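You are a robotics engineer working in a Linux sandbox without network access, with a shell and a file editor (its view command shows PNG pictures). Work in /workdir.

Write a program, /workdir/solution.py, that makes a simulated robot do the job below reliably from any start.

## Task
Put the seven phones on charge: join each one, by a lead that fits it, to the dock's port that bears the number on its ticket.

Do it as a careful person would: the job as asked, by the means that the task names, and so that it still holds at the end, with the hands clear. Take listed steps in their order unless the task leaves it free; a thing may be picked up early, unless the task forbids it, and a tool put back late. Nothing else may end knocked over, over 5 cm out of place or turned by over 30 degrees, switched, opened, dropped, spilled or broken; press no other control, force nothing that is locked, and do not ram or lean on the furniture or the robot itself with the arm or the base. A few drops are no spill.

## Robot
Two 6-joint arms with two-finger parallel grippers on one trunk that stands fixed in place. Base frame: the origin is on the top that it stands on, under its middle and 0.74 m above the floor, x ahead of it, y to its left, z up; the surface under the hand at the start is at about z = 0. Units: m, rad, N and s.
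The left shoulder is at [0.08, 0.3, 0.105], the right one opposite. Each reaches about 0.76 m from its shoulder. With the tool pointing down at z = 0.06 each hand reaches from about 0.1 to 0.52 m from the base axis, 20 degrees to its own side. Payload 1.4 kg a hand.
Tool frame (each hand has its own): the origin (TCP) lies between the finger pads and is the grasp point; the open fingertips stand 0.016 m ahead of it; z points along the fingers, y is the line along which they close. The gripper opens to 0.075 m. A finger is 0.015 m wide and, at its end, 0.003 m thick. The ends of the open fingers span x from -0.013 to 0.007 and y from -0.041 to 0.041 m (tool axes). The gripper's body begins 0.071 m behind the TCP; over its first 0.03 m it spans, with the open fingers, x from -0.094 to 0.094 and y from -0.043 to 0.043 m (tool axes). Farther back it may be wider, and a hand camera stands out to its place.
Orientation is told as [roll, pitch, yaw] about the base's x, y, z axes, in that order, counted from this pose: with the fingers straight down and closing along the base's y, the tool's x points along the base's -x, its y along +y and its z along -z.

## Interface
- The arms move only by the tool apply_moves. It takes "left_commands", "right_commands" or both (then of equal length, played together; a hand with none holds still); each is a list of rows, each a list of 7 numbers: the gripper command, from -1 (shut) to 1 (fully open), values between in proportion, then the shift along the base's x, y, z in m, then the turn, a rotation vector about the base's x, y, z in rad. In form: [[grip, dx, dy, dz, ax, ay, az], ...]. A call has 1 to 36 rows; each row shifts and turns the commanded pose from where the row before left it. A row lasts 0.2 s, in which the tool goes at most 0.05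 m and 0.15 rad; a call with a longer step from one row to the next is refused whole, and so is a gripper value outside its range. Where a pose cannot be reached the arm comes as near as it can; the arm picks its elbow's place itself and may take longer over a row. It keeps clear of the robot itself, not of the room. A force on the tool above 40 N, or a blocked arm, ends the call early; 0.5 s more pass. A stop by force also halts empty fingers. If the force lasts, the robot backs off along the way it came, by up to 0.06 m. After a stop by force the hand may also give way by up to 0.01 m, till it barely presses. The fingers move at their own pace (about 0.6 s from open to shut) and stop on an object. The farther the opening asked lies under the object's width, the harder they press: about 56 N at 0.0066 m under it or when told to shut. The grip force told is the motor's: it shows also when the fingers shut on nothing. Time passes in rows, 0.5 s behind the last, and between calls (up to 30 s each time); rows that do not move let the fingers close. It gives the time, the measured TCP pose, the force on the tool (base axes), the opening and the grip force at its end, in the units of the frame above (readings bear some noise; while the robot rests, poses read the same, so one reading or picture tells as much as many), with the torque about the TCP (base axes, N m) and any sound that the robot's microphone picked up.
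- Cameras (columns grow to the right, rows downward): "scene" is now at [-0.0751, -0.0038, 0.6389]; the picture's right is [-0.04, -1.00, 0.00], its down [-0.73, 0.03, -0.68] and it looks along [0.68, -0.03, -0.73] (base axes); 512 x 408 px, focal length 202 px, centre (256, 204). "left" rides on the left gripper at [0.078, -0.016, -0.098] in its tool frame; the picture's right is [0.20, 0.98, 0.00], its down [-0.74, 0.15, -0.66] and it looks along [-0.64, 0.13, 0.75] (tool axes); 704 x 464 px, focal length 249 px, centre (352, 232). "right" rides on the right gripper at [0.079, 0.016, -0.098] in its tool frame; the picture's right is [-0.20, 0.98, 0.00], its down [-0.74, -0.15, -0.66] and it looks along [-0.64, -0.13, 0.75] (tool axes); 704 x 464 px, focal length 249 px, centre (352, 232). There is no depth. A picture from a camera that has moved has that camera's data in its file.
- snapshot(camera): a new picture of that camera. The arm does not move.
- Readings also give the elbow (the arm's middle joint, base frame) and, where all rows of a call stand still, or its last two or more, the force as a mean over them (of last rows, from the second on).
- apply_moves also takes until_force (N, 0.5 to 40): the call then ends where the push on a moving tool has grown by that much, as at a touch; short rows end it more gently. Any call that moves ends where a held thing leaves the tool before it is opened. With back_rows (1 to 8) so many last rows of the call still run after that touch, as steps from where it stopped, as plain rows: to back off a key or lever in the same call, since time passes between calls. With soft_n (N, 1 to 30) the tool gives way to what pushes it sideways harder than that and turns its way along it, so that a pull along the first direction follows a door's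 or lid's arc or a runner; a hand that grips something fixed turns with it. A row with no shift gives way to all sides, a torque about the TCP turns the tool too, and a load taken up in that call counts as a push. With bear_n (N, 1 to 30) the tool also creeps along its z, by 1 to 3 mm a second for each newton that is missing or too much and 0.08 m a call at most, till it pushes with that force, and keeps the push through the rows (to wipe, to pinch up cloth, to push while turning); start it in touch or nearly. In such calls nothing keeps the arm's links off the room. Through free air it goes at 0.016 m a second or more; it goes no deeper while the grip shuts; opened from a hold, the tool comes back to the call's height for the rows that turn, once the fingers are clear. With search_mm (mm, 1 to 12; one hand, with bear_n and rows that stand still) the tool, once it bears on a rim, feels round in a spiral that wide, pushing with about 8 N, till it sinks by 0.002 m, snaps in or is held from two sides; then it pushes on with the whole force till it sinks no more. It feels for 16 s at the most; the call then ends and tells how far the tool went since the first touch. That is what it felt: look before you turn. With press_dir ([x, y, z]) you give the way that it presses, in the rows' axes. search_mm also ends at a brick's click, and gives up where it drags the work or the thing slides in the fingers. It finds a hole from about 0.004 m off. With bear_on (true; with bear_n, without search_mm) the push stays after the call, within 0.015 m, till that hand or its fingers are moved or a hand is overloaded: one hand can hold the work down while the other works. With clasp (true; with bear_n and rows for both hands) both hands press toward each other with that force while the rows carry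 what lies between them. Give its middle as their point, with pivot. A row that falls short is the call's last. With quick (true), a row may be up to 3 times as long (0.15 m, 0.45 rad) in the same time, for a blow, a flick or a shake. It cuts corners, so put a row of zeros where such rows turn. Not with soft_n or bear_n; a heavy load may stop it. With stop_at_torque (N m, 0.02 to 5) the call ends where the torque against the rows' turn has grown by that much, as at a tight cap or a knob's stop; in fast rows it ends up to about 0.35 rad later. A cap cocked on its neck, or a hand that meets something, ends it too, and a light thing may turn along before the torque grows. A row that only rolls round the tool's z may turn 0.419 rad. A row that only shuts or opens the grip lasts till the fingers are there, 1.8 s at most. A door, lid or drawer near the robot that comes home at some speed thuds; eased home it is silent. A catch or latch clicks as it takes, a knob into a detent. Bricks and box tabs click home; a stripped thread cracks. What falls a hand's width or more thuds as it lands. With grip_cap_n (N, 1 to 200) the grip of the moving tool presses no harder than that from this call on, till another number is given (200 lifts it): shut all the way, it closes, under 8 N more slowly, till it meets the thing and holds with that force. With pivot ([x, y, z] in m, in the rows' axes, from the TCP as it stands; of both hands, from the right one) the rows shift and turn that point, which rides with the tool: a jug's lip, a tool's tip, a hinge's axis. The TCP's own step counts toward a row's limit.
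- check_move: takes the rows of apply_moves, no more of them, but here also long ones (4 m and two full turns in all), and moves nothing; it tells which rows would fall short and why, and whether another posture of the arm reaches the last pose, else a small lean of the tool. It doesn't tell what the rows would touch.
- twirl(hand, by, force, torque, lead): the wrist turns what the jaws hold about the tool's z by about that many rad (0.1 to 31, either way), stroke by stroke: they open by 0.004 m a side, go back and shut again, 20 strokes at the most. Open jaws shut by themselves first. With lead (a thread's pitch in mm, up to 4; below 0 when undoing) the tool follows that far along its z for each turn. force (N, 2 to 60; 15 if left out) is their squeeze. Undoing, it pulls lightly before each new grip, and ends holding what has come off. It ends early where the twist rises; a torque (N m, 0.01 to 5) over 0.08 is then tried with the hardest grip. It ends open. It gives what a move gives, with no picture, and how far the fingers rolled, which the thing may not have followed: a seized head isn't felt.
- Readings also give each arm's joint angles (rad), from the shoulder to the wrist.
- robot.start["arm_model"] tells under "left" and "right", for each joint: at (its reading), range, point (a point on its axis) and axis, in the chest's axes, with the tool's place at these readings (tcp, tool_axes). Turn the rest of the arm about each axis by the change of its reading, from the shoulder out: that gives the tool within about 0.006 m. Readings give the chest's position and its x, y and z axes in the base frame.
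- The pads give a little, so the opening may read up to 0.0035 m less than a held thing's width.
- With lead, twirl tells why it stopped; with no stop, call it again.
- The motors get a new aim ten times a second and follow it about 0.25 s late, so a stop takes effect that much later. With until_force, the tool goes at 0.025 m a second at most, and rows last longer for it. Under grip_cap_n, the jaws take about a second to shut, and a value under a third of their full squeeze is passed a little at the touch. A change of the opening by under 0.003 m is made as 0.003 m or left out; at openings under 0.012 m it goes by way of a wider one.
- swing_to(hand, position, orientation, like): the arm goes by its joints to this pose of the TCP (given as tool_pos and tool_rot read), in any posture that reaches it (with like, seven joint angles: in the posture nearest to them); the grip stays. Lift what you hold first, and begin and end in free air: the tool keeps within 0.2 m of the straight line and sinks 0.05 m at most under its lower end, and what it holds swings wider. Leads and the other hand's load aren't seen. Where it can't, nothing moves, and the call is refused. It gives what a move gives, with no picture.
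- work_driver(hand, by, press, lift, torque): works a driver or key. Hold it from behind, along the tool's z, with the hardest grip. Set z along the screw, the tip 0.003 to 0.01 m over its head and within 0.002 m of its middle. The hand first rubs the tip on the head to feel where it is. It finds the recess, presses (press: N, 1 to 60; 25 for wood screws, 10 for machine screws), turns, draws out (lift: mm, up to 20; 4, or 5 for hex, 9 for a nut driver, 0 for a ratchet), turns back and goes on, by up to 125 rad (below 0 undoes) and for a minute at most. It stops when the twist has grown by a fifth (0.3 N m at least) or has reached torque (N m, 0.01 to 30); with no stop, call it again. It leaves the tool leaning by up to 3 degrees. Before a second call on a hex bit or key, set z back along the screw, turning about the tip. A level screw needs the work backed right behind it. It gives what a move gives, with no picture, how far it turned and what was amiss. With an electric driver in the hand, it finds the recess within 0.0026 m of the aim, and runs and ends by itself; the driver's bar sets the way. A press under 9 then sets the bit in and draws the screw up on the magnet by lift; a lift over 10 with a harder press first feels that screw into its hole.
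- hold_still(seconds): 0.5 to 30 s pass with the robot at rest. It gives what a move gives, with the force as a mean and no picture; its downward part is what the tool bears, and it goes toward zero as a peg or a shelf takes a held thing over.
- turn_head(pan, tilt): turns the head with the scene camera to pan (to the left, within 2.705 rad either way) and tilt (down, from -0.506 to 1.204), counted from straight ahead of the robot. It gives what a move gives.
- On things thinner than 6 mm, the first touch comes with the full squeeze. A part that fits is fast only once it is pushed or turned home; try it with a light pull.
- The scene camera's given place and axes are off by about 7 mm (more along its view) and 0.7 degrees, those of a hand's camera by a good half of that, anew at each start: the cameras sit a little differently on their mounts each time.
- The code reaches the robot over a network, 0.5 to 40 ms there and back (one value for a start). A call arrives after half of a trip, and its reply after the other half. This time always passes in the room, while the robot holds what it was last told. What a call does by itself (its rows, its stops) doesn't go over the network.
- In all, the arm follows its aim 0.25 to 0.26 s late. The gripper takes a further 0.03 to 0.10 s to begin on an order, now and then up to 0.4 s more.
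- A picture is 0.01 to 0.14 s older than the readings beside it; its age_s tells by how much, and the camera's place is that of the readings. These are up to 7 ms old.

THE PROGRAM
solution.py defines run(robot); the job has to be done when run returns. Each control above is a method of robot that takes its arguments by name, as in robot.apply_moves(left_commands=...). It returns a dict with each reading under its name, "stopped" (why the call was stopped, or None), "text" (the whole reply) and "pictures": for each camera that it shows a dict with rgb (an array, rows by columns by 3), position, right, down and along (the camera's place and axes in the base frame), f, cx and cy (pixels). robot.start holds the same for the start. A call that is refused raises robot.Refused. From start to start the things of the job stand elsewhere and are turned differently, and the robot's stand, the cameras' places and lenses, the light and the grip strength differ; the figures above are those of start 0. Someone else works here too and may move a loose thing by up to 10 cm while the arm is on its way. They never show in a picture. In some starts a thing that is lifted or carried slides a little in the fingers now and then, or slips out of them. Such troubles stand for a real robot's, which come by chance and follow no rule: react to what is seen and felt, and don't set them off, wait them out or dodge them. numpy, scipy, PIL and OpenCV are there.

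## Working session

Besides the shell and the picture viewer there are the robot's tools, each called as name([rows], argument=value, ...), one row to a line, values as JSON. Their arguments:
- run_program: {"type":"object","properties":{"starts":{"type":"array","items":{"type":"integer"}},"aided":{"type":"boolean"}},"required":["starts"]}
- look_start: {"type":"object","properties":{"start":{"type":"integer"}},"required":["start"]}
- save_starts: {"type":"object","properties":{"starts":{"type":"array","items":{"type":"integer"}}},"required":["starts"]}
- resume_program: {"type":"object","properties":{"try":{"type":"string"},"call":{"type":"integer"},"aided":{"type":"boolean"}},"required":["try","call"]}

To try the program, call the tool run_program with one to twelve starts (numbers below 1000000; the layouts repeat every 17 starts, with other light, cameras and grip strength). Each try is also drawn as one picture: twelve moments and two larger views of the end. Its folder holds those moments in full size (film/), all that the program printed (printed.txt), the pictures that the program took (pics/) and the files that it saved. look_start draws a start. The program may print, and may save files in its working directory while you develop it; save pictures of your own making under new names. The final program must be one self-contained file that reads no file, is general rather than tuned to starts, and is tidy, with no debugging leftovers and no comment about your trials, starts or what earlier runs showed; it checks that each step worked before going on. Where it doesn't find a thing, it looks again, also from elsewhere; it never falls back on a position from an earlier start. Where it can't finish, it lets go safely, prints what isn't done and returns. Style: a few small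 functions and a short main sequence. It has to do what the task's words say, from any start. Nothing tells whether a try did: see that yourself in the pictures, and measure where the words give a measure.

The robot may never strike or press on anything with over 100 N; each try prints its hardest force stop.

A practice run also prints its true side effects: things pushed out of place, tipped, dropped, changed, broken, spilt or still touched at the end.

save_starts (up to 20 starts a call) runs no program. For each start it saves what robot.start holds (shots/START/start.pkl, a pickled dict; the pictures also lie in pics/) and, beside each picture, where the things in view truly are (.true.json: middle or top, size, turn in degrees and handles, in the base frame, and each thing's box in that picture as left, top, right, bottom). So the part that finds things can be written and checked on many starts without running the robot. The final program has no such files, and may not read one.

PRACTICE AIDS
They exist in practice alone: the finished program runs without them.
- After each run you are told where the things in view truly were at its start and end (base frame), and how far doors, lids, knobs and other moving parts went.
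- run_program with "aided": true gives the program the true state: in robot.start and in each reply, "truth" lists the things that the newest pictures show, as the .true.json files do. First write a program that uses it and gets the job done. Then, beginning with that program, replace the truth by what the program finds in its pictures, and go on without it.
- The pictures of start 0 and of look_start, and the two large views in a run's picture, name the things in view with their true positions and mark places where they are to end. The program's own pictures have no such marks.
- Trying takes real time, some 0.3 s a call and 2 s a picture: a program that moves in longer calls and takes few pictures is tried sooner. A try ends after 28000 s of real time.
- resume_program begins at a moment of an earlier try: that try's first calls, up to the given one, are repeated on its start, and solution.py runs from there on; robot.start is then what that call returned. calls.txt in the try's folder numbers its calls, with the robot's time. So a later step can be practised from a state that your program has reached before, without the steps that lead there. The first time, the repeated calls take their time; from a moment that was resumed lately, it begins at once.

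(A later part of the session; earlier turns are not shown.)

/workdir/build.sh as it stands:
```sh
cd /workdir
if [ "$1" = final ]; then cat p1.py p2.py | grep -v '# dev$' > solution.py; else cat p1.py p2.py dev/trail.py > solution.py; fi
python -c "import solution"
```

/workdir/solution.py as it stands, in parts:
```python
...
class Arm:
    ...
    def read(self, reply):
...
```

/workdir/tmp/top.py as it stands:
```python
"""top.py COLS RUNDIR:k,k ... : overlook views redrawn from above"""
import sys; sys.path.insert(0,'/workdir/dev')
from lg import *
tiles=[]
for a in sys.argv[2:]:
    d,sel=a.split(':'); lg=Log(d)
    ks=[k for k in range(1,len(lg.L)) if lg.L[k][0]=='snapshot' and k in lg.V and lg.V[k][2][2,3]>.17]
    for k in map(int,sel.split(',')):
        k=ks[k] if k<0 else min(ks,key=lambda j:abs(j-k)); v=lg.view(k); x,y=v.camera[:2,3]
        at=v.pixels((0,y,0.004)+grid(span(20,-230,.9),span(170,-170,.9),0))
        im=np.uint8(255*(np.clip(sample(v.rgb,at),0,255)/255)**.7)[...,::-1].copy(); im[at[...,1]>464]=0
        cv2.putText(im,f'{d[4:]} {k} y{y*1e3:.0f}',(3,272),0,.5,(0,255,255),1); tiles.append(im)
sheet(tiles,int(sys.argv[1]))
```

```bash
cd /workdir; cp p2.py tmp/p2_029.py; python tmp/sum.py 029 -q
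```

```text
029_start102 END 14 in 675 810s 23:whitW(-143,255,-2)y-0.4 OK | 67:whitS(-140,193,-65)P lay-84,264 | redW+ 121:redS(-47,161,-5)P lay-99,132 | whitS+ redS+ blueW+ blueS+ blacS+ yellW+ 387:yellR(-23,-210,2) !421reach OK | greeW+ greeS+ blacW+ greyW+ 612:greyR(-30,64,43)y-0.4 OK
029_start103 END 14 in 1507 2081s 23:whitS(-44,296,-28)P lay-114,336 | 44:whitS(-86,323,-17)P lay-129,340 | 62:whitW(-66,345,-28)y0.4 p2 OK | 118:redS(-47,214,-13)P lay-84,176 | 135:redW(-37,253,-13) !163blk OK | 168:redS(-39,159,-13)P lay-84,132 | 188:whitS(-23,316,25)y-0.4 w0.0z2.9 SWEEP | 235:whitS(-7,332,15)tug62 !243pop w0.0z3.3 lay-127,264 | 271:cwhitW MISSING | 317:whitW(-31,323,5) p3 OK | 398:whitS(-45,247,-15)y0.4 OK | redS+ 485:greyW(-129,81,28)P lay-88,76 | blueW+ 542:greyR(-87,37,2)P lay-84,48 | 558:blacW(-125,25,28)Py-0.4 lay-85,-44 | 580:blueS(-8,-6,-7)tug42 lay-107,0 | blueS+ blacS+ yellW+ yellR+ 740:greeS(-71,-296,13)P lay-84,-352 | greeW+ greeS+ 837:blacW(-86,18,50) !851pop !875blk OK | 896:cblueS MISSING | 914:blueS(-62,-161,-88)y0.4 w0.0z3.0" | 954:blueS(-103,-179,-97)y0.4 w0.0z6.3 lay-85,-44 | 984:greyW(-68,79,-2) n2.8/t0.3 OK | greyR+ 1068:blueS(-85,-161,-97)tug92t0.45 w0.0z3.0 lay-188,8 | 1091:blueS(-85,-162,-90)y0.4 w0.0z4.1 lay-111,48 | 1115:blueS(-104,-167,-90)tug62t0.45 w0.0z4.2 lay-132,44 | 1144:blueS(-105,-172,-88)tug62t0.1 w0.0z2.7 lay-155,32 | 1174:blueS(-111,-182,-88)tug92t0.45 w0.0z3.3 lay-180,8 | 1203:blueS(-112,-180,-88)tug92y0.4t0.45 w0.0z3.3 lay-163,8 | 1239:blueS(-112,-182,-85)tug92y0.4 w0.0z4.2 lay-159,8 | 1271:blueS(-115,-182,-85)t0.45 w11.1z5.3 lay-89,4 | 1299:blueS(-90,11,90)y-0.4 w11.1z6.4 lay-83,20 | 1319:blueS(-80,30,65) lay-91,20 p8 | 1428:blueS(-79,26,62) w11.1z4.9 p3 OK
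029_start105 END 14 in 698 822s 23:whitS(-92,277,-23)P lay-84,264 | whitW+ redW+ whitS+ 154:redS(-126,141,-30) w0.0z4.0 | 171:redS(-113,133,-47)y0.4 OK | 217:blacW(-41,-74,-5)P lay-103,-20 | blacS+ yellW+ yellR+ 343:greeS(-53,-303,8)P lay-84,-352 | greeW+ greeS+ 443:blacW(-67,-4,30) !491blk p2 OK | 497:blueW(-33,14,8)P lay-118,44 | blueS+ 553:blueW(-82,62,25) !588blk OK | greyW+ greyR+
029_start107 END 14 in 772 932s whitW+ 64:whitS(-106,218,-50)P lay-84,264 | redW+ 118:redS(-42,175,0)P lay-84,136 | whitS+ redS+ 219:blacW(-88,-82,20)P lay-88,-52 | blacS+ 273:yellW(-58,-178,22) !303blk OK | yellR+ 345:greeS(-38,-335,-20)P lay-84,-352 | greeW+ greeS+ blacW+ blueS+ 528:greyW(-89,110,10)P lay-88,92" | 563:blueW(-24,37,2)y-0.4 p6 OK | greyW+ 708:greyR(-35,65,47)y-0.4 OK
029_start108 END 14 in 783 1035s 23:whitW(-127,215,5)y0.4 n3.5/t2.3 n3.5/t1.4 n3.5/t2.4 OK | 79:whitS(-76,213,-40)P lay-129,256 | 102:redW(-9,200,-92)NOGRASP | 112:redS(-43,152,-70)P lay-84,104 | 130:redW(-11,195,-17)Py0.4 lay-85,140 | redW+ whitS+ redS+ 286:blacW(-97,-68,-7)P lay-88,-52 | blacS+ yellW+ yellR+ 417:greeS(-94,-299,5)P lay-84,-352 | 434:greeW(-96,-259,10) !464blk OK | 469:greeS(-34,-369,-13) !510blk p2 OK | blacW+ 562:blueW(-96,-9,-38)P lay-103,52 | blueS+ blueW+ greyW+ 704:greyR(-13,38,17)tug77 lay-142,72 | greyR+
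029_start109 END 14 in 1005 1183s whitW+ 61:whitS(-46,235,-22)P lay-84,264 | redW+ whitS+ redS+ 207:blacW(-47,-68,23)P lay-133,28 | blacS+ yellW+ yellR+ 345:greeS(-101,-315,-50)P lay-84,-352 | 364:greeW(-11,-236,-10) n2.8 lay-88,-272 p8 | 476:greeS(-96,-333,-52)P lay-84,-352 | greeW+ greeS+ 580:blacW(-107,40,50) !620blk OK | 625:blueW(-65,13,17)P lay-88,32 | 641:blueS(-53,-25,10) !653left lay-84,0 | blueS+ 707:greyW(-95,93,-8)P lay-88,84 | blueW+ greyW+ 806:greyR(-20,30,28)tug52y-0.4 w0.0z5.8 lay-117,64 !819pop | 846:cblueS MISSING | 861:greyR(-19,24,30)Py-0.4 lay-82,48 | 879:blueS(-9,-19,-13)tug42 lay-107,12 | blueS+ 937:greyR(-10,60,23)y-0.4 w8.0z5.0 OK
029_start110 END 14 in 864 1007s 23:whitW(-76,285,15) !57blk p2 OK | redW+ whitS+ redS+ 200:blacW(-88,-75,13)P lay-103,-44 | 218:blacS(-80,-115,5) SUNK OK | yellW+ yellR+ 339:greeS(-61,-324,28)P lay-84,-352 | greeW+ greeS+ blacW+ 480:blueW(-19,12,-22)P lay-88,32 | blueS+ 531:greyW(-96,99,13)P lay-88,84 | 547:blueW(-42,55,10) !578blk lay-88,112 p9 | blueW+ greyW+ 760:greyR(-33,52,45)tug62 lay-127,56 | greyR+
029_start113 END 14 in 765 956s whitW+ 61:whitS(-40,239,-17)P lay-84,264 | redW+ 126:redS(-25,176,-2)P lay-114,56 | whitS+ redS+ 232:blueW(-91,7,-2)P lay-88,44 | blueS+ blacS+ yellW+ yellR+ greeW+ 452:greeS(-22,-349,2) !484blk OK | 489:blacW(-20,-53,-5)y-0.4 OK | 541:greyR(-73,79,-15)P lay-114,68 | 557:greyW(-63,117,-15)P lay-88,88 | 573:blueW(-33,61,15) w14.4z3.0 OK | greyW+ 660:greyR(-19,35,30)tug112 lay-177,68 | 690:greyR(-58,-21,-5)y0.4 p2 OK
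029_start115 END 14 in 1124 1685s whitW+ 66:whitS(-51,229,-20)P lay-84,264 | redW+ 120:greyW(-35,157,20)P lay-118,116 | whitS+ redS+ 227:blacW(-79,-83,-15)P lay-88,-60 | 243:blacS(-88,-121,-10) p3 OK | yellW+ yellR+ greeW+ greeS+ blacW+ 520:blueW(-73,-7,62)Py-0.4 w0.0z3.7 SWEEP | 577:blueS NOTFOUND SWEEP" | 645:blueS(-41,-53,10)y-0.4 w0.0z11.0 SWEEP | 698:blueS NOTFOUND SWEEP | 736:blueS(-33,-60,17)tug77 lay-159,-28 | 760:greyR(-50,110,30)P lay-84,16 | 778:greyW(-81,131,30)P lay-88,80 | 794:blueW(-12,-54,30)tug81 lay-146,-40 | 816:blueW(-89,-8,35)tug56 w0.0z3.6 lay-121,44 | 838:blueW(-80,8,45)y-0.4 lay-85,36 | blueW+ 912:greyW(-63,80,2) n6.8/t-0.4 p3 OK | 972:greyR(-78,52,73)y-0.4 n4.5/t-0.1 OK | 1020:blueS(-198,-92,172)tug52y-0.8 w4.8z3.4 | 1040:blueS(-197,-80,163)y-0.4 n3.8/t-3.4 n3.8/t-4.1 n5.2/t-3.5 p2 OK
029_start116 END 14 in 1313 1770s whitW+ 64:whitS(-91,215,-45)P lay-84,264 | 80:redW(-141,176,13)y0.4 w14.7z6.7 lay-85,212 | redW+ whitS+ 175:redS(-106,104,-45) !210blk OK | 216:blacW(-61,-82,20)P lay-88,36 | blacS+ yellW+ 313:yellR(-22,-198,32)y-0.4 OK | 352:greeS(-78,-307,-28)P lay-84,-264 | 372:greeW(-44,-212,-32)y0.4 p4 OK | 462:greeS(-15,-301,-2)tug52 w11.8z6.1 SWEEP | 511:greeS NOTFOUND SWEEP | 545:greeS(-28,-307,-13) w1.9z3.2 SWEEP | 590:greeS NOTFOUND SWEEP | 624:greeS(-28,-308,-17)y0.4 w0.0z5.8 lay-91,-352 | blacW+ 700:blueW(-105,6,25)P lay-88,44 | blueS+ 754:greyR(-26,90,-2)P lay-114,72 | 771:greyW(-26,128,-8)P lay-88,88 | blueW+ greyW+ 866:greyR(-24,44,35)tug112 lay-177,76 | 891:greyR(-67,-21,-2)tug42 lay-107,48 | 918:greyR(-79,25,113)y3.1 w0.0z2.7 | 939:greyR(-89,34,127)y-0.4t0.1 w0.0z8.9 SWEEP | 990:greyR(-103,33,135)y3.1t0.45 w0.0z3.0 lay-85,64 SWEEP | 1040:greeS(-39,-313,157)NOGRASP SWEEP | 1074:greeS(-16,-324,-22)tug62y-0.4 lay-167,-352 | 1094:greeS(-139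,-407,-58) w11.2z5.3 SWEEP OK | 1174:greyR(-105,34,137)tug42y-0.8 w0.0z3.2 lay-137,64 | 1206:greyR(-89,31,30)tug42y0.4 lay-112,64 | 1231:greyR(-71,88,45) n3.0/t1.1 n3.0/t0.6 n3.0/t0.2 p2 OK
029_start117 END 14 in 719 861s whitW+ 59:redW(-20,202,-13) !97blk p2 OK | 102:redS(-30,162,-7)P lay-114,132 | whitS+ redS+ blacS+ yellW+ yellR+ 316:greeS(-81,-291,25)P lay-84,-352 | 333:greeW(-98,-255,25) !365blk OK | greeS+ 413:blacW(-45,-38,17)y-0.4 w1.8z3.8 | 426:blacW(-27,-47,2)y-0.4 OK | 477:blueW(-54,25,38)P lay-88,40 | blueS+ 536:greyW(-48,105,5)P lay-88,88 | 552:blueW(-27,50,20)y-0.4 OK | greyW+ 642:greyR(-18,52,35)tug42y-0.8 lay-107,84 | greyR+
029_start118 END 14 in 733 892s whitW+ 60:whitS(-117,221,-28)P lay-84,264 | redW+ 122:redS(-24,190,-8)P lay-84,132 | whitS+ redS+ blacS+ yellW+ yellR+ 334:greeS(-58,-301,10)P lay-84,-352 | greeW+ 394:greeS(-33,-369,-13) !428blk OK | blacW+ blueS+ 520:blueW(-99,40,5) w14.9z6.3 lay-103,116 | blueW+ greyW+ 626:greyR(-16,48,47)tug62y-0.8 lay-127,76 | greyR+
```

```bash
cd /workdir; python tmp/top.py 4 029_start103:558,580,837,914,954,1068,1144,1239 029_start115:480,520,645,736 2>&1 | tail -3
```

```text
(no output)
```

View /workdir/tmp/a.png

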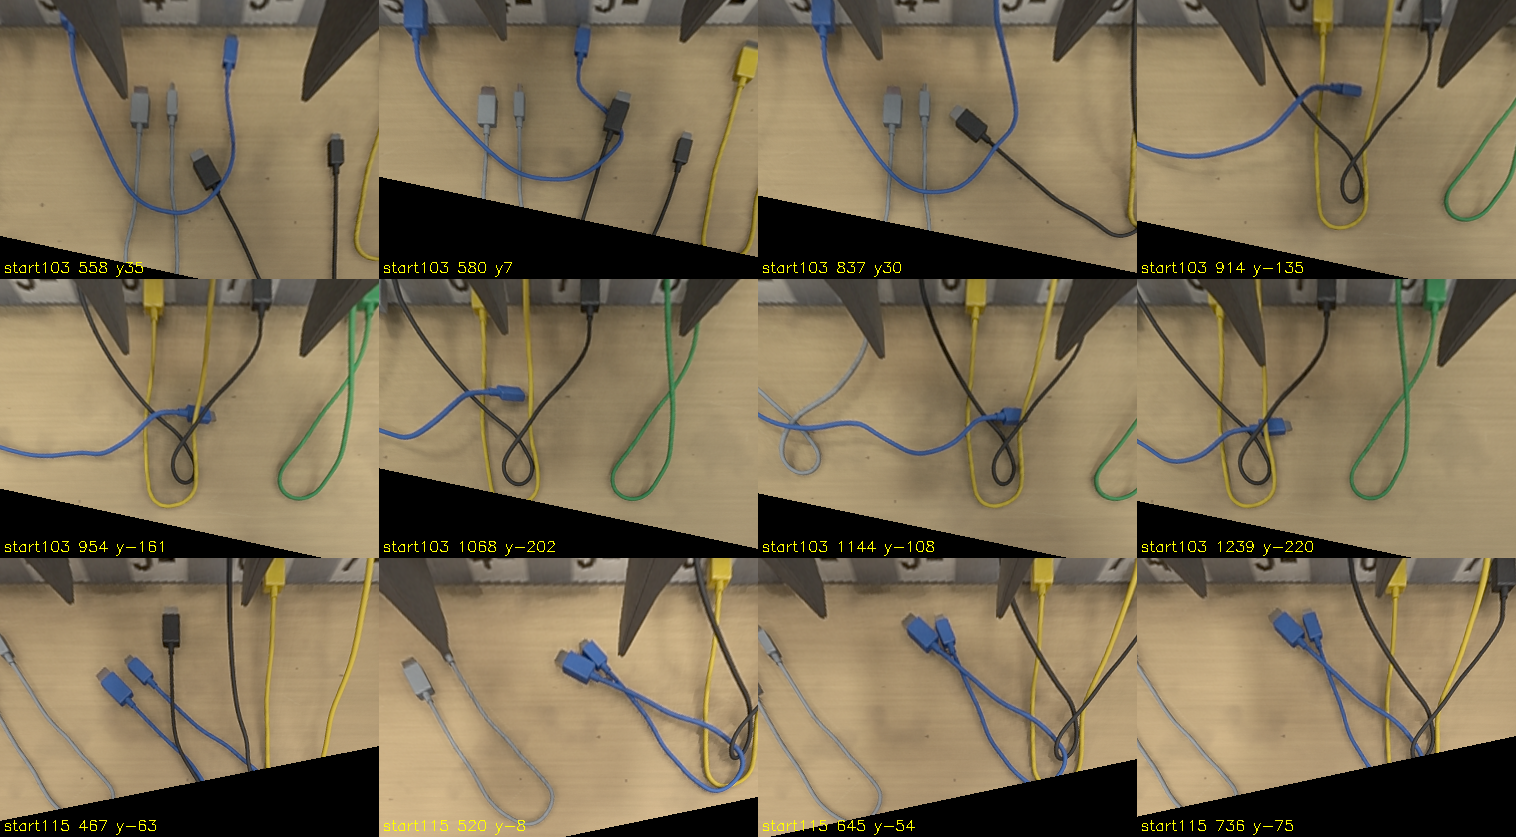

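```bash
cd /workdir; bash build.sh final; wc solution.py; grep -nE 'DEBUG|note\(|focus|hook|G\[|dev|truth|open\(' solution.py; awk 'length>125{print FILENAME": "FNR": "length}' solution.py; python -m pyflakes solution.py 2>&1 | head; python -m pycodestyle --max-line-length=130 solution.py 2>&1 | head; grep -n -B4 -A3 -- '- the arms' solution.py; tail -22 solution.py
python - <<'E'
import ast,re,collections
src=open('/workdir/solution.py').read(); t=ast.parse(src)
for n in ast.walk(t):
    if isinstance(n,ast.FunctionDef):
        if n.end_lineno-n.lineno>22: print('long',n.name,n.end_lineno-n.lineno)
        if len(re.findall(r'\b'+n.name+r'\b',src))<2: print('unused',n.name)
for n in t.body:
    if isinstance(n,ast.Assign):
        for x in ast.walk(n.targets[0]):
            if isinstance(x,ast.Name) and len(re.findall(r'\b'+x.id+r'\b',src))<2: print('unused',x.id)
E
```

```text
 1236  7667 61388 solution.py
1088:        inner end first, so that no loose end slips under a hanging lead, unless a neighbour would hook them.
solution.py: 1077: 127
solution.py: 1142: 127
python3.13: No module named pyflakes
python3.13: No module named pycodestyle
457-                yield Sighting(quality, name, kind, plug, cable, self.room(spot, near, cable),
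458-                               fits["round"][0] - fits["slim"][0] if kind != "wide" else 0)
459-
460-
461:# ---------------------------------------------------------------- the arms
462-
463-JOINTS = [0, 1, 3, 4, 5, 6]
464-STIFFNESS = np.array([80, 80, 80, 10, 10, 10.0])
        """Put down whatever a hand still holds, take the hands clear and tell what is left undone."""
        for arm in self.arms:
            if arm.opening == 0:
                carry(arm, hand_at((min(arm.tip()[0], -0.09), arm.tip()[1], 0.006), tilt=0.4))
                let_go(arm)
            arm.park()
        for plug in self.loose():
            print(f"Not done: the {plug.kind} plug of the {plug.colour} lead is not in.")


def run(robot):
    job = Job(robot)
    try:
        if job.survey():
            job.assign()
            job.mark_tangles()
            job.work()
        else:
            print("The dock, its sockets and the tickets could not be made out.")
    except robot.Refused as refusal:
        print(f"The robot refused a move: {refusal}")
    job.finish()
long sightings 29
```

run_program(starts=[204,205,206,208,209,211,213,214,215,216,217,218], aided=false)

```text
start 204: the program ran to its end; ended at 846 s after 722 calls; force stops 0; side effects: none; picture: runs/030_start204/film.png
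truly, at the start (base frame, m): white dock lead middle [0.201, 0.233, 0.002]; white wide plug middle [0.306, 0.244, 0.004], turned -95.0 degrees; red dock lead middle [0.295, 0.15, 0.002]; red wide plug middle [0.392, 0.191, 0.004], turned -75.0 degrees; red slim plug middle [0.402, 0.152, 0.004], turned -78.0 degrees; grey dock lead middle [0.301, 0.078, 0.002]; grey wide plug middle [0.402, 0.095, 0.004], turned -88.0 degrees; grey round plug middle [0.409, 0.058, 0.005], turned -96.0 degrees; blue dock lead middle [0.285, -0.004, 0.003]; blue wide plug middle [0.389, 0.017, 0.004], turned -90.0 degrees; black dock lead middle [0.235, -0.04, 0.002]; black wide plug middle [0.336, -0.009, 0.004], turned -84.0 degrees; yellow dock lead middle [0.279, -0.236, 0.003]; yellow wide plug middle [0.359, -0.172, 0.004], turned -71.0 degrees; yellow round plug middle [0.389, -0.213, 0.005], turned -66.0 degrees; green dock lead middle [0.27, -0.257, 0.004]
truly, at the end (base frame, m): white dock lead middle [0.346, 0.234, 0.024]; white wide plug middle [0.449, 0.298, 0.022], turned -90.0 degrees; red dock lead middle [0.347, 0.223, 0.025]; red wide plug middle [0.45, 0.21, 0.022], turned -90.0 degrees; red slim plug middle [0.437, 0.254, 0.064], turned -90.0 degrees; grey dock lead middle [0.361, 0.015, 0.025]; grey wide plug middle [0.45, -0.054, 0.022], turned -90.0 degrees; grey round plug middle [0.439, 0.078, 0.066], turned -90.0 degrees; blue dock lead middle [0.349, 0.057, 0.022]; blue wide plug middle [0.45, 0.122, 0.022], turned -90.0 degrees; blue slim plug middle [0.437, -0.01, 0.064], turned -90.0 degrees; black dock lead middle [0.358, -0.163, 0.025]; black wide plug middle [0.45, -0.23, 0.022], turned -90.0 degrees; black slim plug middle [0.437, -0.098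, 0.064], turned -90.0 degrees; yellow dock lead middle [0.368, -0.203, 0.018]; yellow wide plug middle [0.45, -0.142, 0.022], turned -90.0 degrees

start 205: the program ran to its end; ended at 1183 s after 928 calls; force stops 0; side effects: none; picture: runs/030_start205/film.png
truly, at the start (base frame, m): white dock lead middle [0.325, 0.306, 0.002]; white wide plug middle [0.426, 0.275, 0.004], turned -119.0 degrees; white slim plug middle [0.408, 0.239, 0.004], turned -119.0 degrees; red dock lead middle [0.308, 0.2, 0.002]; red wide plug middle [0.413, 0.195, 0.004], turned -104.0 degrees; red slim plug middle [0.404, 0.156, 0.004], turned -104.0 degrees; grey dock lead middle [0.24, -0.051, 0.002]; grey wide plug middle [0.321, 0.018, 0.004], turned -61.0 degrees; blue dock lead middle [0.333, -0.101, 0.003]; blue wide plug middle [0.409, -0.028, 0.004], turned -62.0 degrees; blue slim plug middle [0.429, -0.063, 0.004], turned -62.0 degrees; black dock lead middle [0.238, -0.138, 0.002]; black wide plug middle [0.342, -0.116, 0.004], turned -89.0 degrees; black slim plug middle [0.343, -0.156, 0.004], turned -89.0 degrees; yellow dock lead middle [0.318, -0.208, 0.002]; yellow wide plug middle [0.424, -0.214, 0.004], turned -104.0 degrees
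truly, at the end (base frame, m): white dock lead middle [0.346, 0.191, 0.026]; white wide plug middle [0.447, 0.25, 0.022], turned -100.0 degrees; white slim plug middle [0.437, 0.116, 0.064], turned -90.0 degrees; red dock lead middle [0.346, 0.178, 0.025]; red wide plug middle [0.449, 0.16, 0.022], turned -90.0 degrees; red slim plug middle [0.437, 0.204, 0.065], turned -90.0 degrees; grey dock lead middle [0.359, -0.037, 0.026]; grey wide plug middle [0.448, -0.104, 0.022], turned -92.0 degrees; grey round plug middle [0.439, 0.028, 0.066], turned -90.0 degrees; blue dock lead middle [0.396, -0.043, 0.019]; blue wide plug middle [0.449, 0.072, 0.022], turned -90.0 degrees; blue slim plug middle [0.436, -0.062, 0.064], turned -77.0 degrees; black dock lead middle [0.391, -0.176, 0.03]; black wide plug middle [0.449, -0.28, 0.023], turned -90.0 degrees; black slim plug middle [0.437, -0.148, 0.064], turned -90.0 degrees; yellow dock lead middle [0.354, -0.218, 0.016]

start 206: the program ran to its end; ended at 6959 s after 3862 calls; force stops 2, the hardest at 40 N; side effects: none; picture: runs/030_start206/film.png
truly, at the start (base frame, m): white dock lead middle [0.251, 0.224, 0.003]; white wide plug middle [0.334, 0.286, 0.004], turned -64.0 degrees; white slim plug middle [0.355, 0.252, 0.004], turned -68.0 degrees; red dock lead middle [0.244, 0.172, 0.003]; red wide plug middle [0.349, 0.177, 0.004], turned -96.0 degrees; red slim plug middle [0.346, 0.138, 0.004], turned -99.0 degrees; grey dock lead middle [0.318, 0.073, 0.002]; grey wide plug middle [0.421, 0.096, 0.004], turned -89.0 degrees; grey round plug middle [0.424, 0.056, 0.005], turned -89.0 degrees; blue dock lead middle [0.265, -0.01, 0.002]; blue wide plug middle [0.364,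 0.027, 0.004], turned -80.0 degrees; blue slim plug middle [0.372, -0.012, 0.004], turned -81.0 degrees; black dock lead middle [0.328, 0.023, 0.007]; black wide plug middle [0.423, -0.017, 0.004], turned -123.0 degrees; black slim plug middle [0.402, -0.051, 0.004], turned -123.0 degrees; yellow dock lead middle [0.28, -0.131, 0.002]
truly, at the end (base frame, m): white dock lead middle [0.377, 0.133, 0.027]; white wide plug middle [0.449, 0.209, 0.022], turned -87.0 degrees; white slim plug middle [0.437, 0.166, 0.064], turned -90.0 degrees; red dock lead middle [0.318, 0.039, 0.014]; red wide plug middle [0.448, 0.122, 0.021], turned -91.0 degrees; red slim plug middle [0.352, -0.074, 0.005], turned -103.0 degrees; grey dock lead middle [0.342, 0.048, 0.015]; grey wide plug middle [0.448, 0.033, 0.022], turned -84.0 degrees; grey round plug middle [0.378, 0.083, 0.008], turned 51.0 degrees; blue dock lead middle [0.302, -0.051, 0.016]; blue wide plug middle [0.285, 0.019, 0.004], turned 180.0 degrees; blue slim plug middle [0.308, 0.018, 0.008], turned -66.0 degrees; black dock lead middle [0.353, -0.133, 0.029]; black wide plug middle [0.449, -0.142, 0.022], turned -90.0 degrees; black slim plug middle [0.437, -0.098, 0.064], turned -90.0 degrees; yellow dock lead middle [0.311, -0.102, 0.022]
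Not done: the wide plug of the grey lead is not in.
Not done: the wide plug of the yellow lead is not in.
Not done: the wide plug of the blue lead is not in.
Not done: the slim plug of the red lead is not in.
Not done: the slim plug of the blue lead is not in.

start 208: the program ran to its end; ended at 913 s after 808 calls; force stops 0; side effects: none; picture: runs/030_start208/film.png
truly, at the start (base frame, m): white dock lead middle [0.202, 0.233, 0.002]; white wide plug middle [0.305, 0.257, 0.004], turned -88.0 degrees; white slim plug middle [0.307, 0.218, 0.004], turned -88.0 degrees; red dock lead middle [0.315, 0.184, 0.002]; red wide plug middle [0.418, 0.209, 0.004], turned -87.0 degrees; red slim plug middle [0.421, 0.169, 0.004], turned -87.0 degrees; grey dock lead middle [0.293, 0.089, 0.002]; grey wide plug middle [0.399, 0.087, 0.004], turned -102.0 degrees; grey round plug middle [0.393, 0.048, 0.005], turned -102.0 degrees; blue dock lead middle [0.273, -0.058, 0.004]; blue wide plug middle [0.346, 0.02, 0.004], turned -56.0 degrees; blue slim plug middle [0.378, -0.029, 0.004], turned -65.0 degrees; black dock lead middle [0.309, -0.062, 0.002]; black wide plug middle [0.413, -0.086, 0.004], turned -114.0 degrees; black slim plug middle [0.397, -0.122, 0.004], turned -111.0 degrees; yellow dock lead middle [0.236, -0.228, 0.002]
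truly, at the end (base frame, m): white dock lead middle [0.346, 0.234, 0.024]; white wide plug middle [0.45, 0.298, 0.022], turned -90.0 degrees; white slim plug middle [0.437, 0.166, 0.064], turned -90.0 degrees; red dock lead middle [0.347, 0.221, 0.025]; red wide plug middle [0.449, 0.21, 0.022], turned -91.0 degrees; red slim plug middle [0.437, 0.254, 0.064], turned -90.0 degrees; grey dock lead middle [0.363, 0.02, 0.027]; grey wide plug middle [0.45, -0.054, 0.022], turned -90.0 degrees; grey round plug middle [0.439, 0.078, 0.066], turned -88.0 degrees; blue dock lead middle [0.35, 0.055, 0.018]; blue wide plug middle [0.45, 0.122, 0.022], turned -90.0 degrees; blue slim plug middle [0.437, -0.01, 0.064], turned -91.0 degrees; black dock lead middle [0.355, -0.167, 0.032]; black wide plug middle [0.45, -0.23, 0.022], turned -90.0 degrees; black slim plug middle [0.437, -0.098, 0.064], turned -90.0 degrees; yellow dock lead middle [0.344, -0.16, 0.022]

start 209: the program ran to its end; ended at 826 s after 715 calls; force stops 0; side effects: none; picture: runs/030_start209/film.png
truly, at the start (base frame, m): white dock lead middle [0.237, 0.263, 0.002]; white wide plug middle [0.341, 0.241, 0.004], turned -113.0 degrees; white slim plug middle [0.326, 0.204, 0.004], turned -113.0 degrees; red dock lead middle [0.303, 0.123, 0.002]; red wide plug middle [0.404, 0.154, 0.004], turned -84.0 degrees; red slim plug middle [0.409, 0.115, 0.004], turned -84.0 degrees; grey dock lead middle [0.263, 0.008, 0.002]; grey wide plug middle [0.361, 0.049, 0.004], turned -78.0 degrees; blue dock lead middle [0.33, -0.077, 0.002]; blue wide plug middle [0.423, -0.026, 0.004], turned -72.0 degrees; blue slim plug middle [0.435, -0.064, 0.004], turned -73.0 degrees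; black dock lead middle [0.272, -0.201, 0.002]; black wide plug middle [0.362, -0.145, 0.004], turned -69.0 degrees; black slim plug middle [0.377, -0.182, 0.004], turned -69.0 degrees; yellow dock lead middle [0.302, -0.295, 0.003]; yellow wide plug middle [0.392, -0.241, 0.004], turned -67.0 degrees
truly, at the end (base frame, m): white dock lead middle [0.346, 0.184, 0.024]; white wide plug middle [0.45, 0.248, 0.022], turned -90.0 degrees; white slim plug middle [0.437, 0.116, 0.064], turned -90.0 degrees; red dock lead middle [0.347, 0.172, 0.025]; red wide plug middle [0.45, 0.16, 0.022], turned -90.0 degrees; grey dock lead middle [0.36, -0.035, 0.025]; grey wide plug middle [0.45, -0.104, 0.022], turned -90.0 degrees; grey round plug middle [0.439, 0.028, 0.066], turned -90.0 degrees; blue dock lead middle [0.348, 0.007, 0.022]; blue wide plug middle [0.45, 0.072, 0.022], turned -90.0 degrees; blue slim plug middle [0.437, -0.06, 0.064], turned -90.0 degrees; black dock lead middle [0.355, -0.217, 0.032]; black wide plug middle [0.45, -0.28, 0.022], turned -90.0 degrees; black slim plug middle [0.437, -0.148, 0.064], turned -90.0 degrees; yellow dock lead middle [0.344, -0.21, 0.022]; yellow wide plug middle [0.45, -0.192, 0.022], turned -90.0 degrees

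start 211: the program ran to its end; ended at 887 s after 766 calls; force stops 0; side effects: none; picture: runs/030_start211/film.png
truly, at the start (base frame, m): white dock lead middle [0.26, 0.204, 0.002]; white wide plug middle [0.359, 0.244, 0.004], turned -79.0 degrees; white slim plug middle [0.367, 0.204, 0.004], turned -79.0 degrees; red dock lead middle [0.273, 0.106, 0.002]; red wide plug middle [0.371, 0.148, 0.004], turned -75.0 degrees; red slim plug middle [0.378, 0.108, 0.004], turned -78.0 degrees; grey dock lead middle [0.252, 0.033, 0.002]; grey wide plug middle [0.354, 0.034, 0.004], turned -98.0 degrees; blue dock lead middle [0.292, -0.1, 0.002]; blue wide plug middle [0.385, -0.049, 0.004], turned -72.0 degrees; blue slim plug middle [0.398, -0.087, 0.004], turned -73.0 degrees; black dock lead middle [0.318, -0.192, 0.002]; black wide plug middle [0.404, -0.131, 0.004], turned -66.0 degrees; black slim plug middle [0.421, -0.167, 0.004], turned -66.0 degrees; yellow dock lead middle [0.26, -0.283, 0.003]; yellow wide plug middle [0.359, -0.243, 0.004], turned -78.0 degrees
truly, at the end (base frame, m): white dock lead middle [0.345, 0.186, 0.023]; white wide plug middle [0.45, 0.248, 0.022], turned -90.0 degrees; red dock lead middle [0.346, 0.177, 0.025]; red wide plug middle [0.45, 0.16, 0.022], turned -90.0 degrees; red slim plug middle [0.437, 0.204, 0.064], turned -90.0 degrees; grey dock lead middle [0.362, -0.033, 0.027]; grey wide plug middle [0.449, -0.104, 0.022], turned -90.0 degrees; grey round plug middle [0.439, 0.028, 0.067], turned -90.0 degrees; blue dock lead middle [0.348, 0.004, 0.02]; blue wide plug middle [0.45, 0.072, 0.022], turned -90.0 degrees; blue slim plug middle [0.436, -0.061, 0.064], turned -84.0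 degrees; black dock lead middle [0.357, -0.215, 0.027]; black wide plug middle [0.45, -0.28, 0.022], turned -90.0 degrees; black slim plug middle [0.437, -0.148, 0.064], turned -90.0 degrees; yellow dock lead middle [0.356, -0.243, 0.019]; yellow wide plug middle [0.45, -0.192, 0.022], turned -90.0 degrees

start 213: the program ran to its end; ended at 1012 s after 864 calls; force stops 0; side effects: none; picture: runs/030_start213/film.png
truly, at the start (base frame, m): white dock lead middle [0.246, 0.172, 0.002]; white wide plug middle [0.349, 0.201, 0.004], turned -86.0 degrees; white slim plug middle [0.352, 0.161, 0.004], turned -86.0 degrees; red dock lead middle [0.254, 0.093, 0.002]; red wide plug middle [0.359, 0.078, 0.004], turned -109.0 degrees; red slim plug middle [0.346, 0.039, 0.004], turned -110.0 degrees; grey dock lead middle [0.32, 0.095, 0.003]; grey wide plug middle [0.426, 0.092, 0.004], turned -104.0 degrees; grey round plug middle [0.419, 0.052, 0.005], turned -101.0 degrees; blue dock lead middle [0.255, -0.084, 0.002]; blue wide plug middle [0.36, -0.096, 0.004], turned -108.0 degrees; blue slim plug middle [0.349, -0.134, 0.004], turned -108.0 degrees; black dock lead middle [0.324, -0.244, 0.003]; black wide plug middle [0.411, -0.189, 0.004], turned -72.0 degrees; black slim plug middle [0.431, -0.225, 0.004], turned -73.0 degrees; yellow dock lead middle [0.233, -0.206, 0.002]
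truly, at the end (base frame, m): white dock lead middle [0.346, 0.134, 0.025]; white wide plug middle [0.45, 0.198, 0.022], turned -90.0 degrees; white slim plug middle [0.437, 0.066, 0.064], turned -90.0 degrees; red dock lead middle [0.346, 0.124, 0.025]; red wide plug middle [0.45, 0.11, 0.022], turned -90.0 degrees; grey dock lead middle [0.363, -0.079, 0.027]; grey wide plug middle [0.45, -0.154, 0.022], turned -90.0 degrees; grey round plug middle [0.439, -0.022, 0.067], turned -90.0 degrees; blue dock lead middle [0.349, -0.044, 0.018]; blue wide plug middle [0.45, 0.022, 0.022], turned -90.0 degrees; blue slim plug middle [0.437, -0.11, 0.064], turned -91.0 degrees; black dock lead middle [0.357, -0.266, 0.027]; black wide plug middle [0.45, -0.33, 0.022], turned -90.0 degrees; black slim plug middle [0.437, -0.198, 0.064], turned -90.0 degrees; yellow dock lead middle [0.345, -0.257, 0.021]; yellow wide plug middle [0.449, -0.242, 0.022], turned -90.0 degrees

start 214: the program ran to its end; ended at 779 s after 717 calls; force stops 0; side effects: none; picture: runs/030_start214/film.png
truly, at the start (base frame, m): white dock lead middle [0.243, 0.174, 0.002]; white wide plug middle [0.315, 0.252, 0.004], turned -54.0 degrees; white slim plug middle [0.339, 0.22, 0.004], turned -54.0 degrees; red dock lead middle [0.273, 0.106, 0.002]; red wide plug middle [0.354, 0.174, 0.004], turned -61.0 degrees; red slim plug middle [0.374, 0.14, 0.004], turned -61.0 degrees; grey dock lead middle [0.325, 0.018, 0.003]; grey wide plug middle [0.422, 0.061, 0.004], turned -78.0 degrees; grey round plug middle [0.432, 0.022, 0.005], turned -76.0 degrees; blue dock lead middle [0.259, -0.045, 0.002]; blue wide plug middle [0.33, 0.036, 0.007], turned -55.0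 degrees; black dock lead middle [0.327, -0.109, 0.002]; black wide plug middle [0.423, -0.064, 0.004], turned -76.0 degrees; black slim plug middle [0.433, -0.103, 0.004], turned -76.0 degrees; yellow dock lead middle [0.264, -0.168, 0.002]; yellow wide plug middle [0.369, -0.178, 0.004], turned -107.0 degrees
truly, at the end (base frame, m): white dock lead middle [0.346, 0.234, 0.024]; white wide plug middle [0.45, 0.298, 0.022], turned -90.0 degrees; red dock lead middle [0.346, 0.223, 0.026]; red wide plug middle [0.45, 0.21, 0.022], turned -90.0 degrees; red slim plug middle [0.437, 0.254, 0.065], turned -90.0 degrees; grey dock lead middle [0.364, 0.024, 0.029]; grey wide plug middle [0.45, -0.054, 0.022], turned -90.0 degrees; grey round plug middle [0.439, 0.078, 0.067], turned -90.0 degrees; blue dock lead middle [0.35, 0.058, 0.021]; blue wide plug middle [0.449, 0.121, 0.023], turned -86.0 degrees; blue slim plug middle [0.437, -0.01, 0.064], turned -90.0 degrees; black dock lead middle [0.355, -0.167, 0.032]; black wide plug middle [0.45, -0.23, 0.022], turned -90.0 degrees; black slim plug middle [0.437, -0.098, 0.064], turned -90.0 degrees; yellow dock lead middle [0.344, -0.161, 0.022]; yellow wide plug middle [0.45, -0.142, 0.022], turned -90.0 degrees

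start 215: the program ran to its end; ended at 854 s after 752 calls; force stops 0; side effects: none; picture: runs/030_start215/film.png
truly, at the start (base frame, m): white dock lead middle [0.278, 0.266, 0.002]; white wide plug middle [0.383, 0.289, 0.004], turned -87.0 degrees; white slim plug middle [0.382, 0.248, 0.004], turned -92.0 degrees; red dock lead middle [0.32, 0.207, 0.002]; red wide plug middle [0.428, 0.209, 0.004], turned -99.0 degrees; red slim plug middle [0.417, 0.171, 0.004], turned -99.0 degrees; grey dock lead middle [0.281, 0.116, 0.002]; grey wide plug middle [0.387, 0.11, 0.004], turned -105.0 degrees; grey round plug middle [0.379, 0.07, 0.005], turned -105.0 degrees; blue dock lead middle [0.252, -0.018, 0.003]; blue wide plug middle [0.358, -0.003, 0.004], turned -92.0 degrees; black dock lead middle [0.325, -0.045, 0.002]; black wide plug middle [0.43, -0.062, 0.004], turned -113.0 degrees; black slim plug middle [0.416, -0.1, 0.004], turned -111.0 degrees; yellow dock lead middle [0.253, -0.15, 0.002]; yellow wide plug middle [0.355, -0.179, 0.004], turned -117.0 degrees
truly, at the end (base frame, m): white dock lead middle [0.346, 0.234, 0.025]; white wide plug middle [0.45, 0.298, 0.022], turned -90.0 degrees; red dock lead middle [0.346, 0.226, 0.025]; red wide plug middle [0.45, 0.21, 0.022], turned -90.0 degrees; red slim plug middle [0.437, 0.254, 0.065], turned -90.0 degrees; grey dock lead middle [0.384, 0.043, 0.061]; grey wide plug middle [0.449, -0.054, 0.023], turned -91.0 degrees; grey round plug middle [0.439, 0.078, 0.067], turned -90.0 degrees; blue dock lead middle [0.361, 0.067, 0.045]; blue wide plug middle [0.449, 0.122, 0.022], turned -90.0 degrees; blue slim plug middle [0.437, -0.009, 0.064], turned -92.0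 degrees; black dock lead middle [0.355, -0.167, 0.032]; black wide plug middle [0.45, -0.23, 0.022], turned -90.0 degrees; black slim plug middle [0.437, -0.098, 0.064], turned -90.0 degrees; yellow dock lead middle [0.344, -0.162, 0.021]; yellow wide plug middle [0.45, -0.142, 0.022], turned -90.0 degrees

start 216: the program ran to its end; ended at 1001 s after 845 calls; force stops 0; side effects: none; picture: runs/030_start216/film.png
truly, at the start (base frame, m): white dock lead middle [0.178, 0.137, 0.002]; white wide plug middle [0.282, 0.159, 0.004], turned -89.0 degrees; white slim plug middle [0.283, 0.119, 0.004], turned -89.0 degrees; red dock lead middle [0.322, 0.258, 0.002]; red wide plug middle [0.42, 0.22, 0.004], turned -123.0 degrees; red slim plug middle [0.399, 0.185, 0.004], turned -123.0 degrees; grey dock lead middle [0.251, 0.019, 0.002]; grey wide plug middle [0.356, 0.032, 0.004], turned -94.0 degrees; blue dock lead middle [0.32, 0.012, 0.006]; blue wide plug middle [0.424, 0.019, 0.004], turned -97.0 degrees; blue slim plug middle [0.42, -0.021, 0.004], turned -97.0 degrees; black dock lead middle [0.257, -0.057, 0.002]; black wide plug middle [0.363, -0.058, 0.004], turned -102.0 degrees; black slim plug middle [0.356, -0.098, 0.004], turned -102.0 degrees; yellow dock lead middle [0.283, -0.228, 0.002]; yellow wide plug middle [0.382, -0.189, 0.004], turned -80.0 degrees
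truly, at the end (base frame, m): white dock lead middle [0.346, 0.224, 0.025]; white wide plug middle [0.45, 0.21, 0.022], turned -90.0 degrees; white slim plug middle [0.437, 0.254, 0.064], turned -90.0 degrees; red dock lead middle [0.346, 0.234, 0.024]; red wide plug middle [0.45, 0.298, 0.022], turned -90.0 degrees; grey dock lead middle [0.377, 0.033, 0.046]; grey wide plug middle [0.449, -0.054, 0.022], turned -91.0 degrees; grey round plug middle [0.439, 0.078, 0.066], turned 102.0 degrees; blue dock lead middle [0.352, 0.08, 0.031]; blue wide plug middle [0.45, 0.122, 0.022], turned -90.0 degrees; blue slim plug middle [0.437, -0.01, 0.065], turned -91.0 degrees; black dock lead middle [0.355, -0.167, 0.031]; black wide plug middle [0.45, -0.23, 0.022], turned -90.0 degrees; black slim plug middle [0.437, -0.098, 0.064], turned -89.0 degrees; yellow dock lead middle [0.344, -0.158, 0.022]; yellow wide plug middle [0.45, -0.142, 0.022], turned -90.0 degrees

start 217: the program ran to its end; ended at 3792 s after 2797 calls; force stops 2, the hardest at 40 N; side effects: none; picture: runs/030_start217/film.png
truly, at the start (base frame, m): white dock lead middle [0.257, 0.336, 0.003]; white wide plug middle [0.354, 0.379, 0.004], turned -81.0 degrees; white slim plug middle [0.363, 0.339, 0.004], turned -78.0 degrees; red dock lead middle [0.241, 0.313, 0.004]; red wide plug middle [0.346, 0.294, 0.004], turned -112.0 degrees; red slim plug middle [0.33, 0.256, 0.004], turned -108.0 degrees; grey dock lead middle [0.325, 0.189, 0.002]; grey wide plug middle [0.415, 0.244, 0.004], turned -69.0 degrees; grey round plug middle [0.431, 0.208, 0.005], turned -69.0 degrees; blue dock lead middle [0.263, 0.044, 0.003]; blue wide plug middle [0.358, 0.095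, 0.004], turned -73.0 degrees; blue slim plug middle [0.365, 0.059, 0.004], turned -72.0 degrees; black dock lead middle [0.267, 0.016, 0.005]; black wide plug middle [0.372, 0.008, 0.004], turned -105.0 degrees; yellow dock lead middle [0.295, -0.123, 0.002]; yellow wide plug middle [0.387, -0.07, 0.004], turned -71.0 degrees
truly, at the end (base frame, m): white dock lead middle [0.334, 0.386, 0.014]; white wide plug middle [0.449, 0.398, 0.022], turned -90.0 degrees; white slim plug middle [0.372, 0.426, 0.007], turned 66.0 degrees; red dock lead middle [0.348, 0.347, 0.021]; red wide plug middle [0.449, 0.31, 0.022], turned -90.0 degrees; red slim plug middle [0.437, 0.354, 0.065], turned -90.0 degrees; grey dock lead middle [0.362, 0.111, 0.022]; grey wide plug middle [0.449, 0.046, 0.022], turned -90.0 degrees; blue dock lead middle [0.35, 0.106, 0.02]; blue wide plug middle [0.349, 0.194, 0.009], turned -117.0 degrees; blue slim plug middle [0.437, 0.09, 0.064], turned 92.0 degrees; black dock lead middle [0.375, -0.021, 0.03]; black wide plug middle [0.449, -0.13, 0.022], turned -91.0 degrees; black slim plug middle [0.436, 0.004, 0.064], turned -100.0 degrees; yellow dock lead middle [0.349, -0.056, 0.017]; yellow wide plug middle [0.449, -0.042, 0.022], turned -90.0 degrees
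Not done: the wide plug of the blue lead is not in.
Not done: the slim plug of the white lead is not in.

start 218: the program ran to its end; ended at 982 s after 832 calls; force stops 0; side effects: none; picture: runs/030_start218/film.png
truly, at the start (base frame, m): white dock lead middle [0.263, 0.324, 0.002]; white wide plug middle [0.368, 0.308, 0.004], turned -110.0 degrees; white slim plug middle [0.355, 0.27, 0.004], turned -110.0 degrees; red dock lead middle [0.208, 0.172, 0.003]; red wide plug middle [0.309, 0.214, 0.004], turned -78.0 degrees; red slim plug middle [0.311, 0.168, 0.004], turned -80.0 degrees; grey dock lead middle [0.32, 0.169, 0.002]; grey wide plug middle [0.426, 0.17, 0.004], turned -100.0 degrees; grey round plug middle [0.421, 0.13, 0.005], turned -99.0 degrees; blue dock lead middle [0.259, -0.018, 0.002]; blue wide plug middle [0.345, 0.043, 0.004], turned -65.0 degrees; blue slim plug middle [0.363, 0.007, 0.004], turned -66.0 degrees; black dock lead middle [0.3, -0.101, 0.002]; black wide plug middle [0.39, -0.045, 0.004], turned -69.0 degrees; black slim plug middle [0.405, -0.082, 0.004], turned -69.0 degrees; yellow dock lead middle [0.318, -0.192, 0.003]
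truly, at the end (base frame, m): white dock lead middle [0.346, 0.284, 0.024]; white wide plug middle [0.449, 0.348, 0.022], turned -90.0 degrees; white slim plug middle [0.437, 0.216, 0.064], turned -90.0 degrees; red dock lead middle [0.347, 0.272, 0.025]; red wide plug middle [0.45, 0.26, 0.022], turned -90.0 degrees; red slim plug middle [0.437, 0.304, 0.064], turned -90.0 degrees; grey dock lead middle [0.382, 0.091, 0.06]; grey wide plug middle [0.449, -0.004, 0.023], turned -90.0 degrees; blue dock lead middle [0.362, 0.118, 0.045]; blue wide plug middle [0.45, 0.172, 0.022], turned -90.0 degrees; blue slim plug middle [0.437, 0.04, 0.064], turned -90.0 degrees; black dock lead middle [0.357, -0.114, 0.027]; black wide plug middle [0.45, -0.18, 0.022], turned -90.0 degrees; black slim plug middle [0.437, -0.048, 0.064], turned -90.0 degrees; yellow dock lead middle [0.356, -0.141, 0.018]; yellow wide plug middle [0.449, -0.092, 0.022], turned -90.0 degrees
```

```bash
cd /workdir; cp solution.py tmp/sol_030.py; for d in runs/030_start*; do echo $d $(stat -c %y $d/film.png | cut -c12-19); done; ls runs/030_start206; ls runs/030_start206/pics | head -70 | tr '\n' ' '; ls runs/030_start206/pics | wc -l; head -40 runs/030_start206/calls.txt | cut -c1-150
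```

```text
runs/030_start204 00:00:00
runs/030_start205 00:00:00
runs/030_start206 00:00:00
runs/030_start208 00:00:00
runs/030_start209 00:00:00
runs/030_start211 00:00:00
runs/030_start213 00:00:00
runs/030_start214 00:00:00
runs/030_start215 00:00:00
runs/030_start216 00:00:00
runs/030_start217 00:00:00
runs/030_start218 00:00:00
calls.txt
film
film.png
pics
printed.txt
solution.py
000_left.json 000_left.png 000_right.json 000_right.png 000_scene.json 000_scene.png 003_scene.json 003_scene.png 005_left.json 005_left.png 008_left.json 008_left.png 010_left.json 010_left.png 012_left.json 012_left.png 016_right.json 016_right.png 018_right.json 018_right.png 021_right.json 021_right.png 023_right.json 023_right.png 026_scene.json 026_scene.png 028_left.json 028_left.png 031_left.json 031_left.png 033_left.json 033_left.png 035_left.json 035_left.png 039_right.json 039_right.png 041_right.json 041_right.png 044_right.json 044_right.png 046_right.json 046_right.png 049_scene.json 049_scene.png 051_left.json 051_left.png 054_left.json 054_left.png 056_left.json 056_left.png 058_left.json 058_left.png 062_right.json 062_right.png 064_right.json 064_right.png 067_right.json 067_right.png 069_right.json 069_right.png 073_left.json 073_left.png 076_left.json 076_left.png 079_left.json 079_left.png 081_left.json 081_left.png 083_left.json 083_left.png 2888
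1 1.8 s apply_moves
2 3.5 s apply_moves
3 3.6 s snapshot
4 6.8 s apply_moves
5 6.9 s snapshot
6 9.0 s apply_moves
7 9.1 s snapshot
8 11.2 s apply_moves
9 11.3 s snapshot
10 13.4 s apply_moves
11 13.5 s snapshot
12 20.1 s apply_moves
13 22.0 s apply_moves
14 22.1 s snapshot
15 24.2 s apply_moves
16 24.3 s snapshot
17 26.4 s apply_moves
18 26.5 s snapshot
19 28.7 s apply_moves
20 28.7 s snapshot
21 32.4 s apply_moves
22 32.4 s snapshot
23 35.7 s apply_moves
24 35.7 s snapshot
25 37.9 s apply_moves
26 37.9 s snapshot
27 40.1 s apply_moves
28 40.1 s snapshot
29 42.3 s apply_moves
30 42.3 s snapshot
31 45.6 s apply_moves
32 47.8 s apply_moves
33 47.8 s snapshot
34 50.0 s apply_moves
35 50.0 s snapshot
36 52.2 s apply_moves
37 52.2 s snapshot
38 54.4 s apply_moves
39 54.4 s snapshot
40 58.5 s apply_moves
```

save_starts(starts=[206,217])

```text
shots/206: start.pkl, pics/000_scene.true.json, pics/000_right.true.json, pics/000_left.true.json
shots/217: start.pkl, pics/000_scene.true.json, pics/000_right.true.json, pics/000_left.true.json
```

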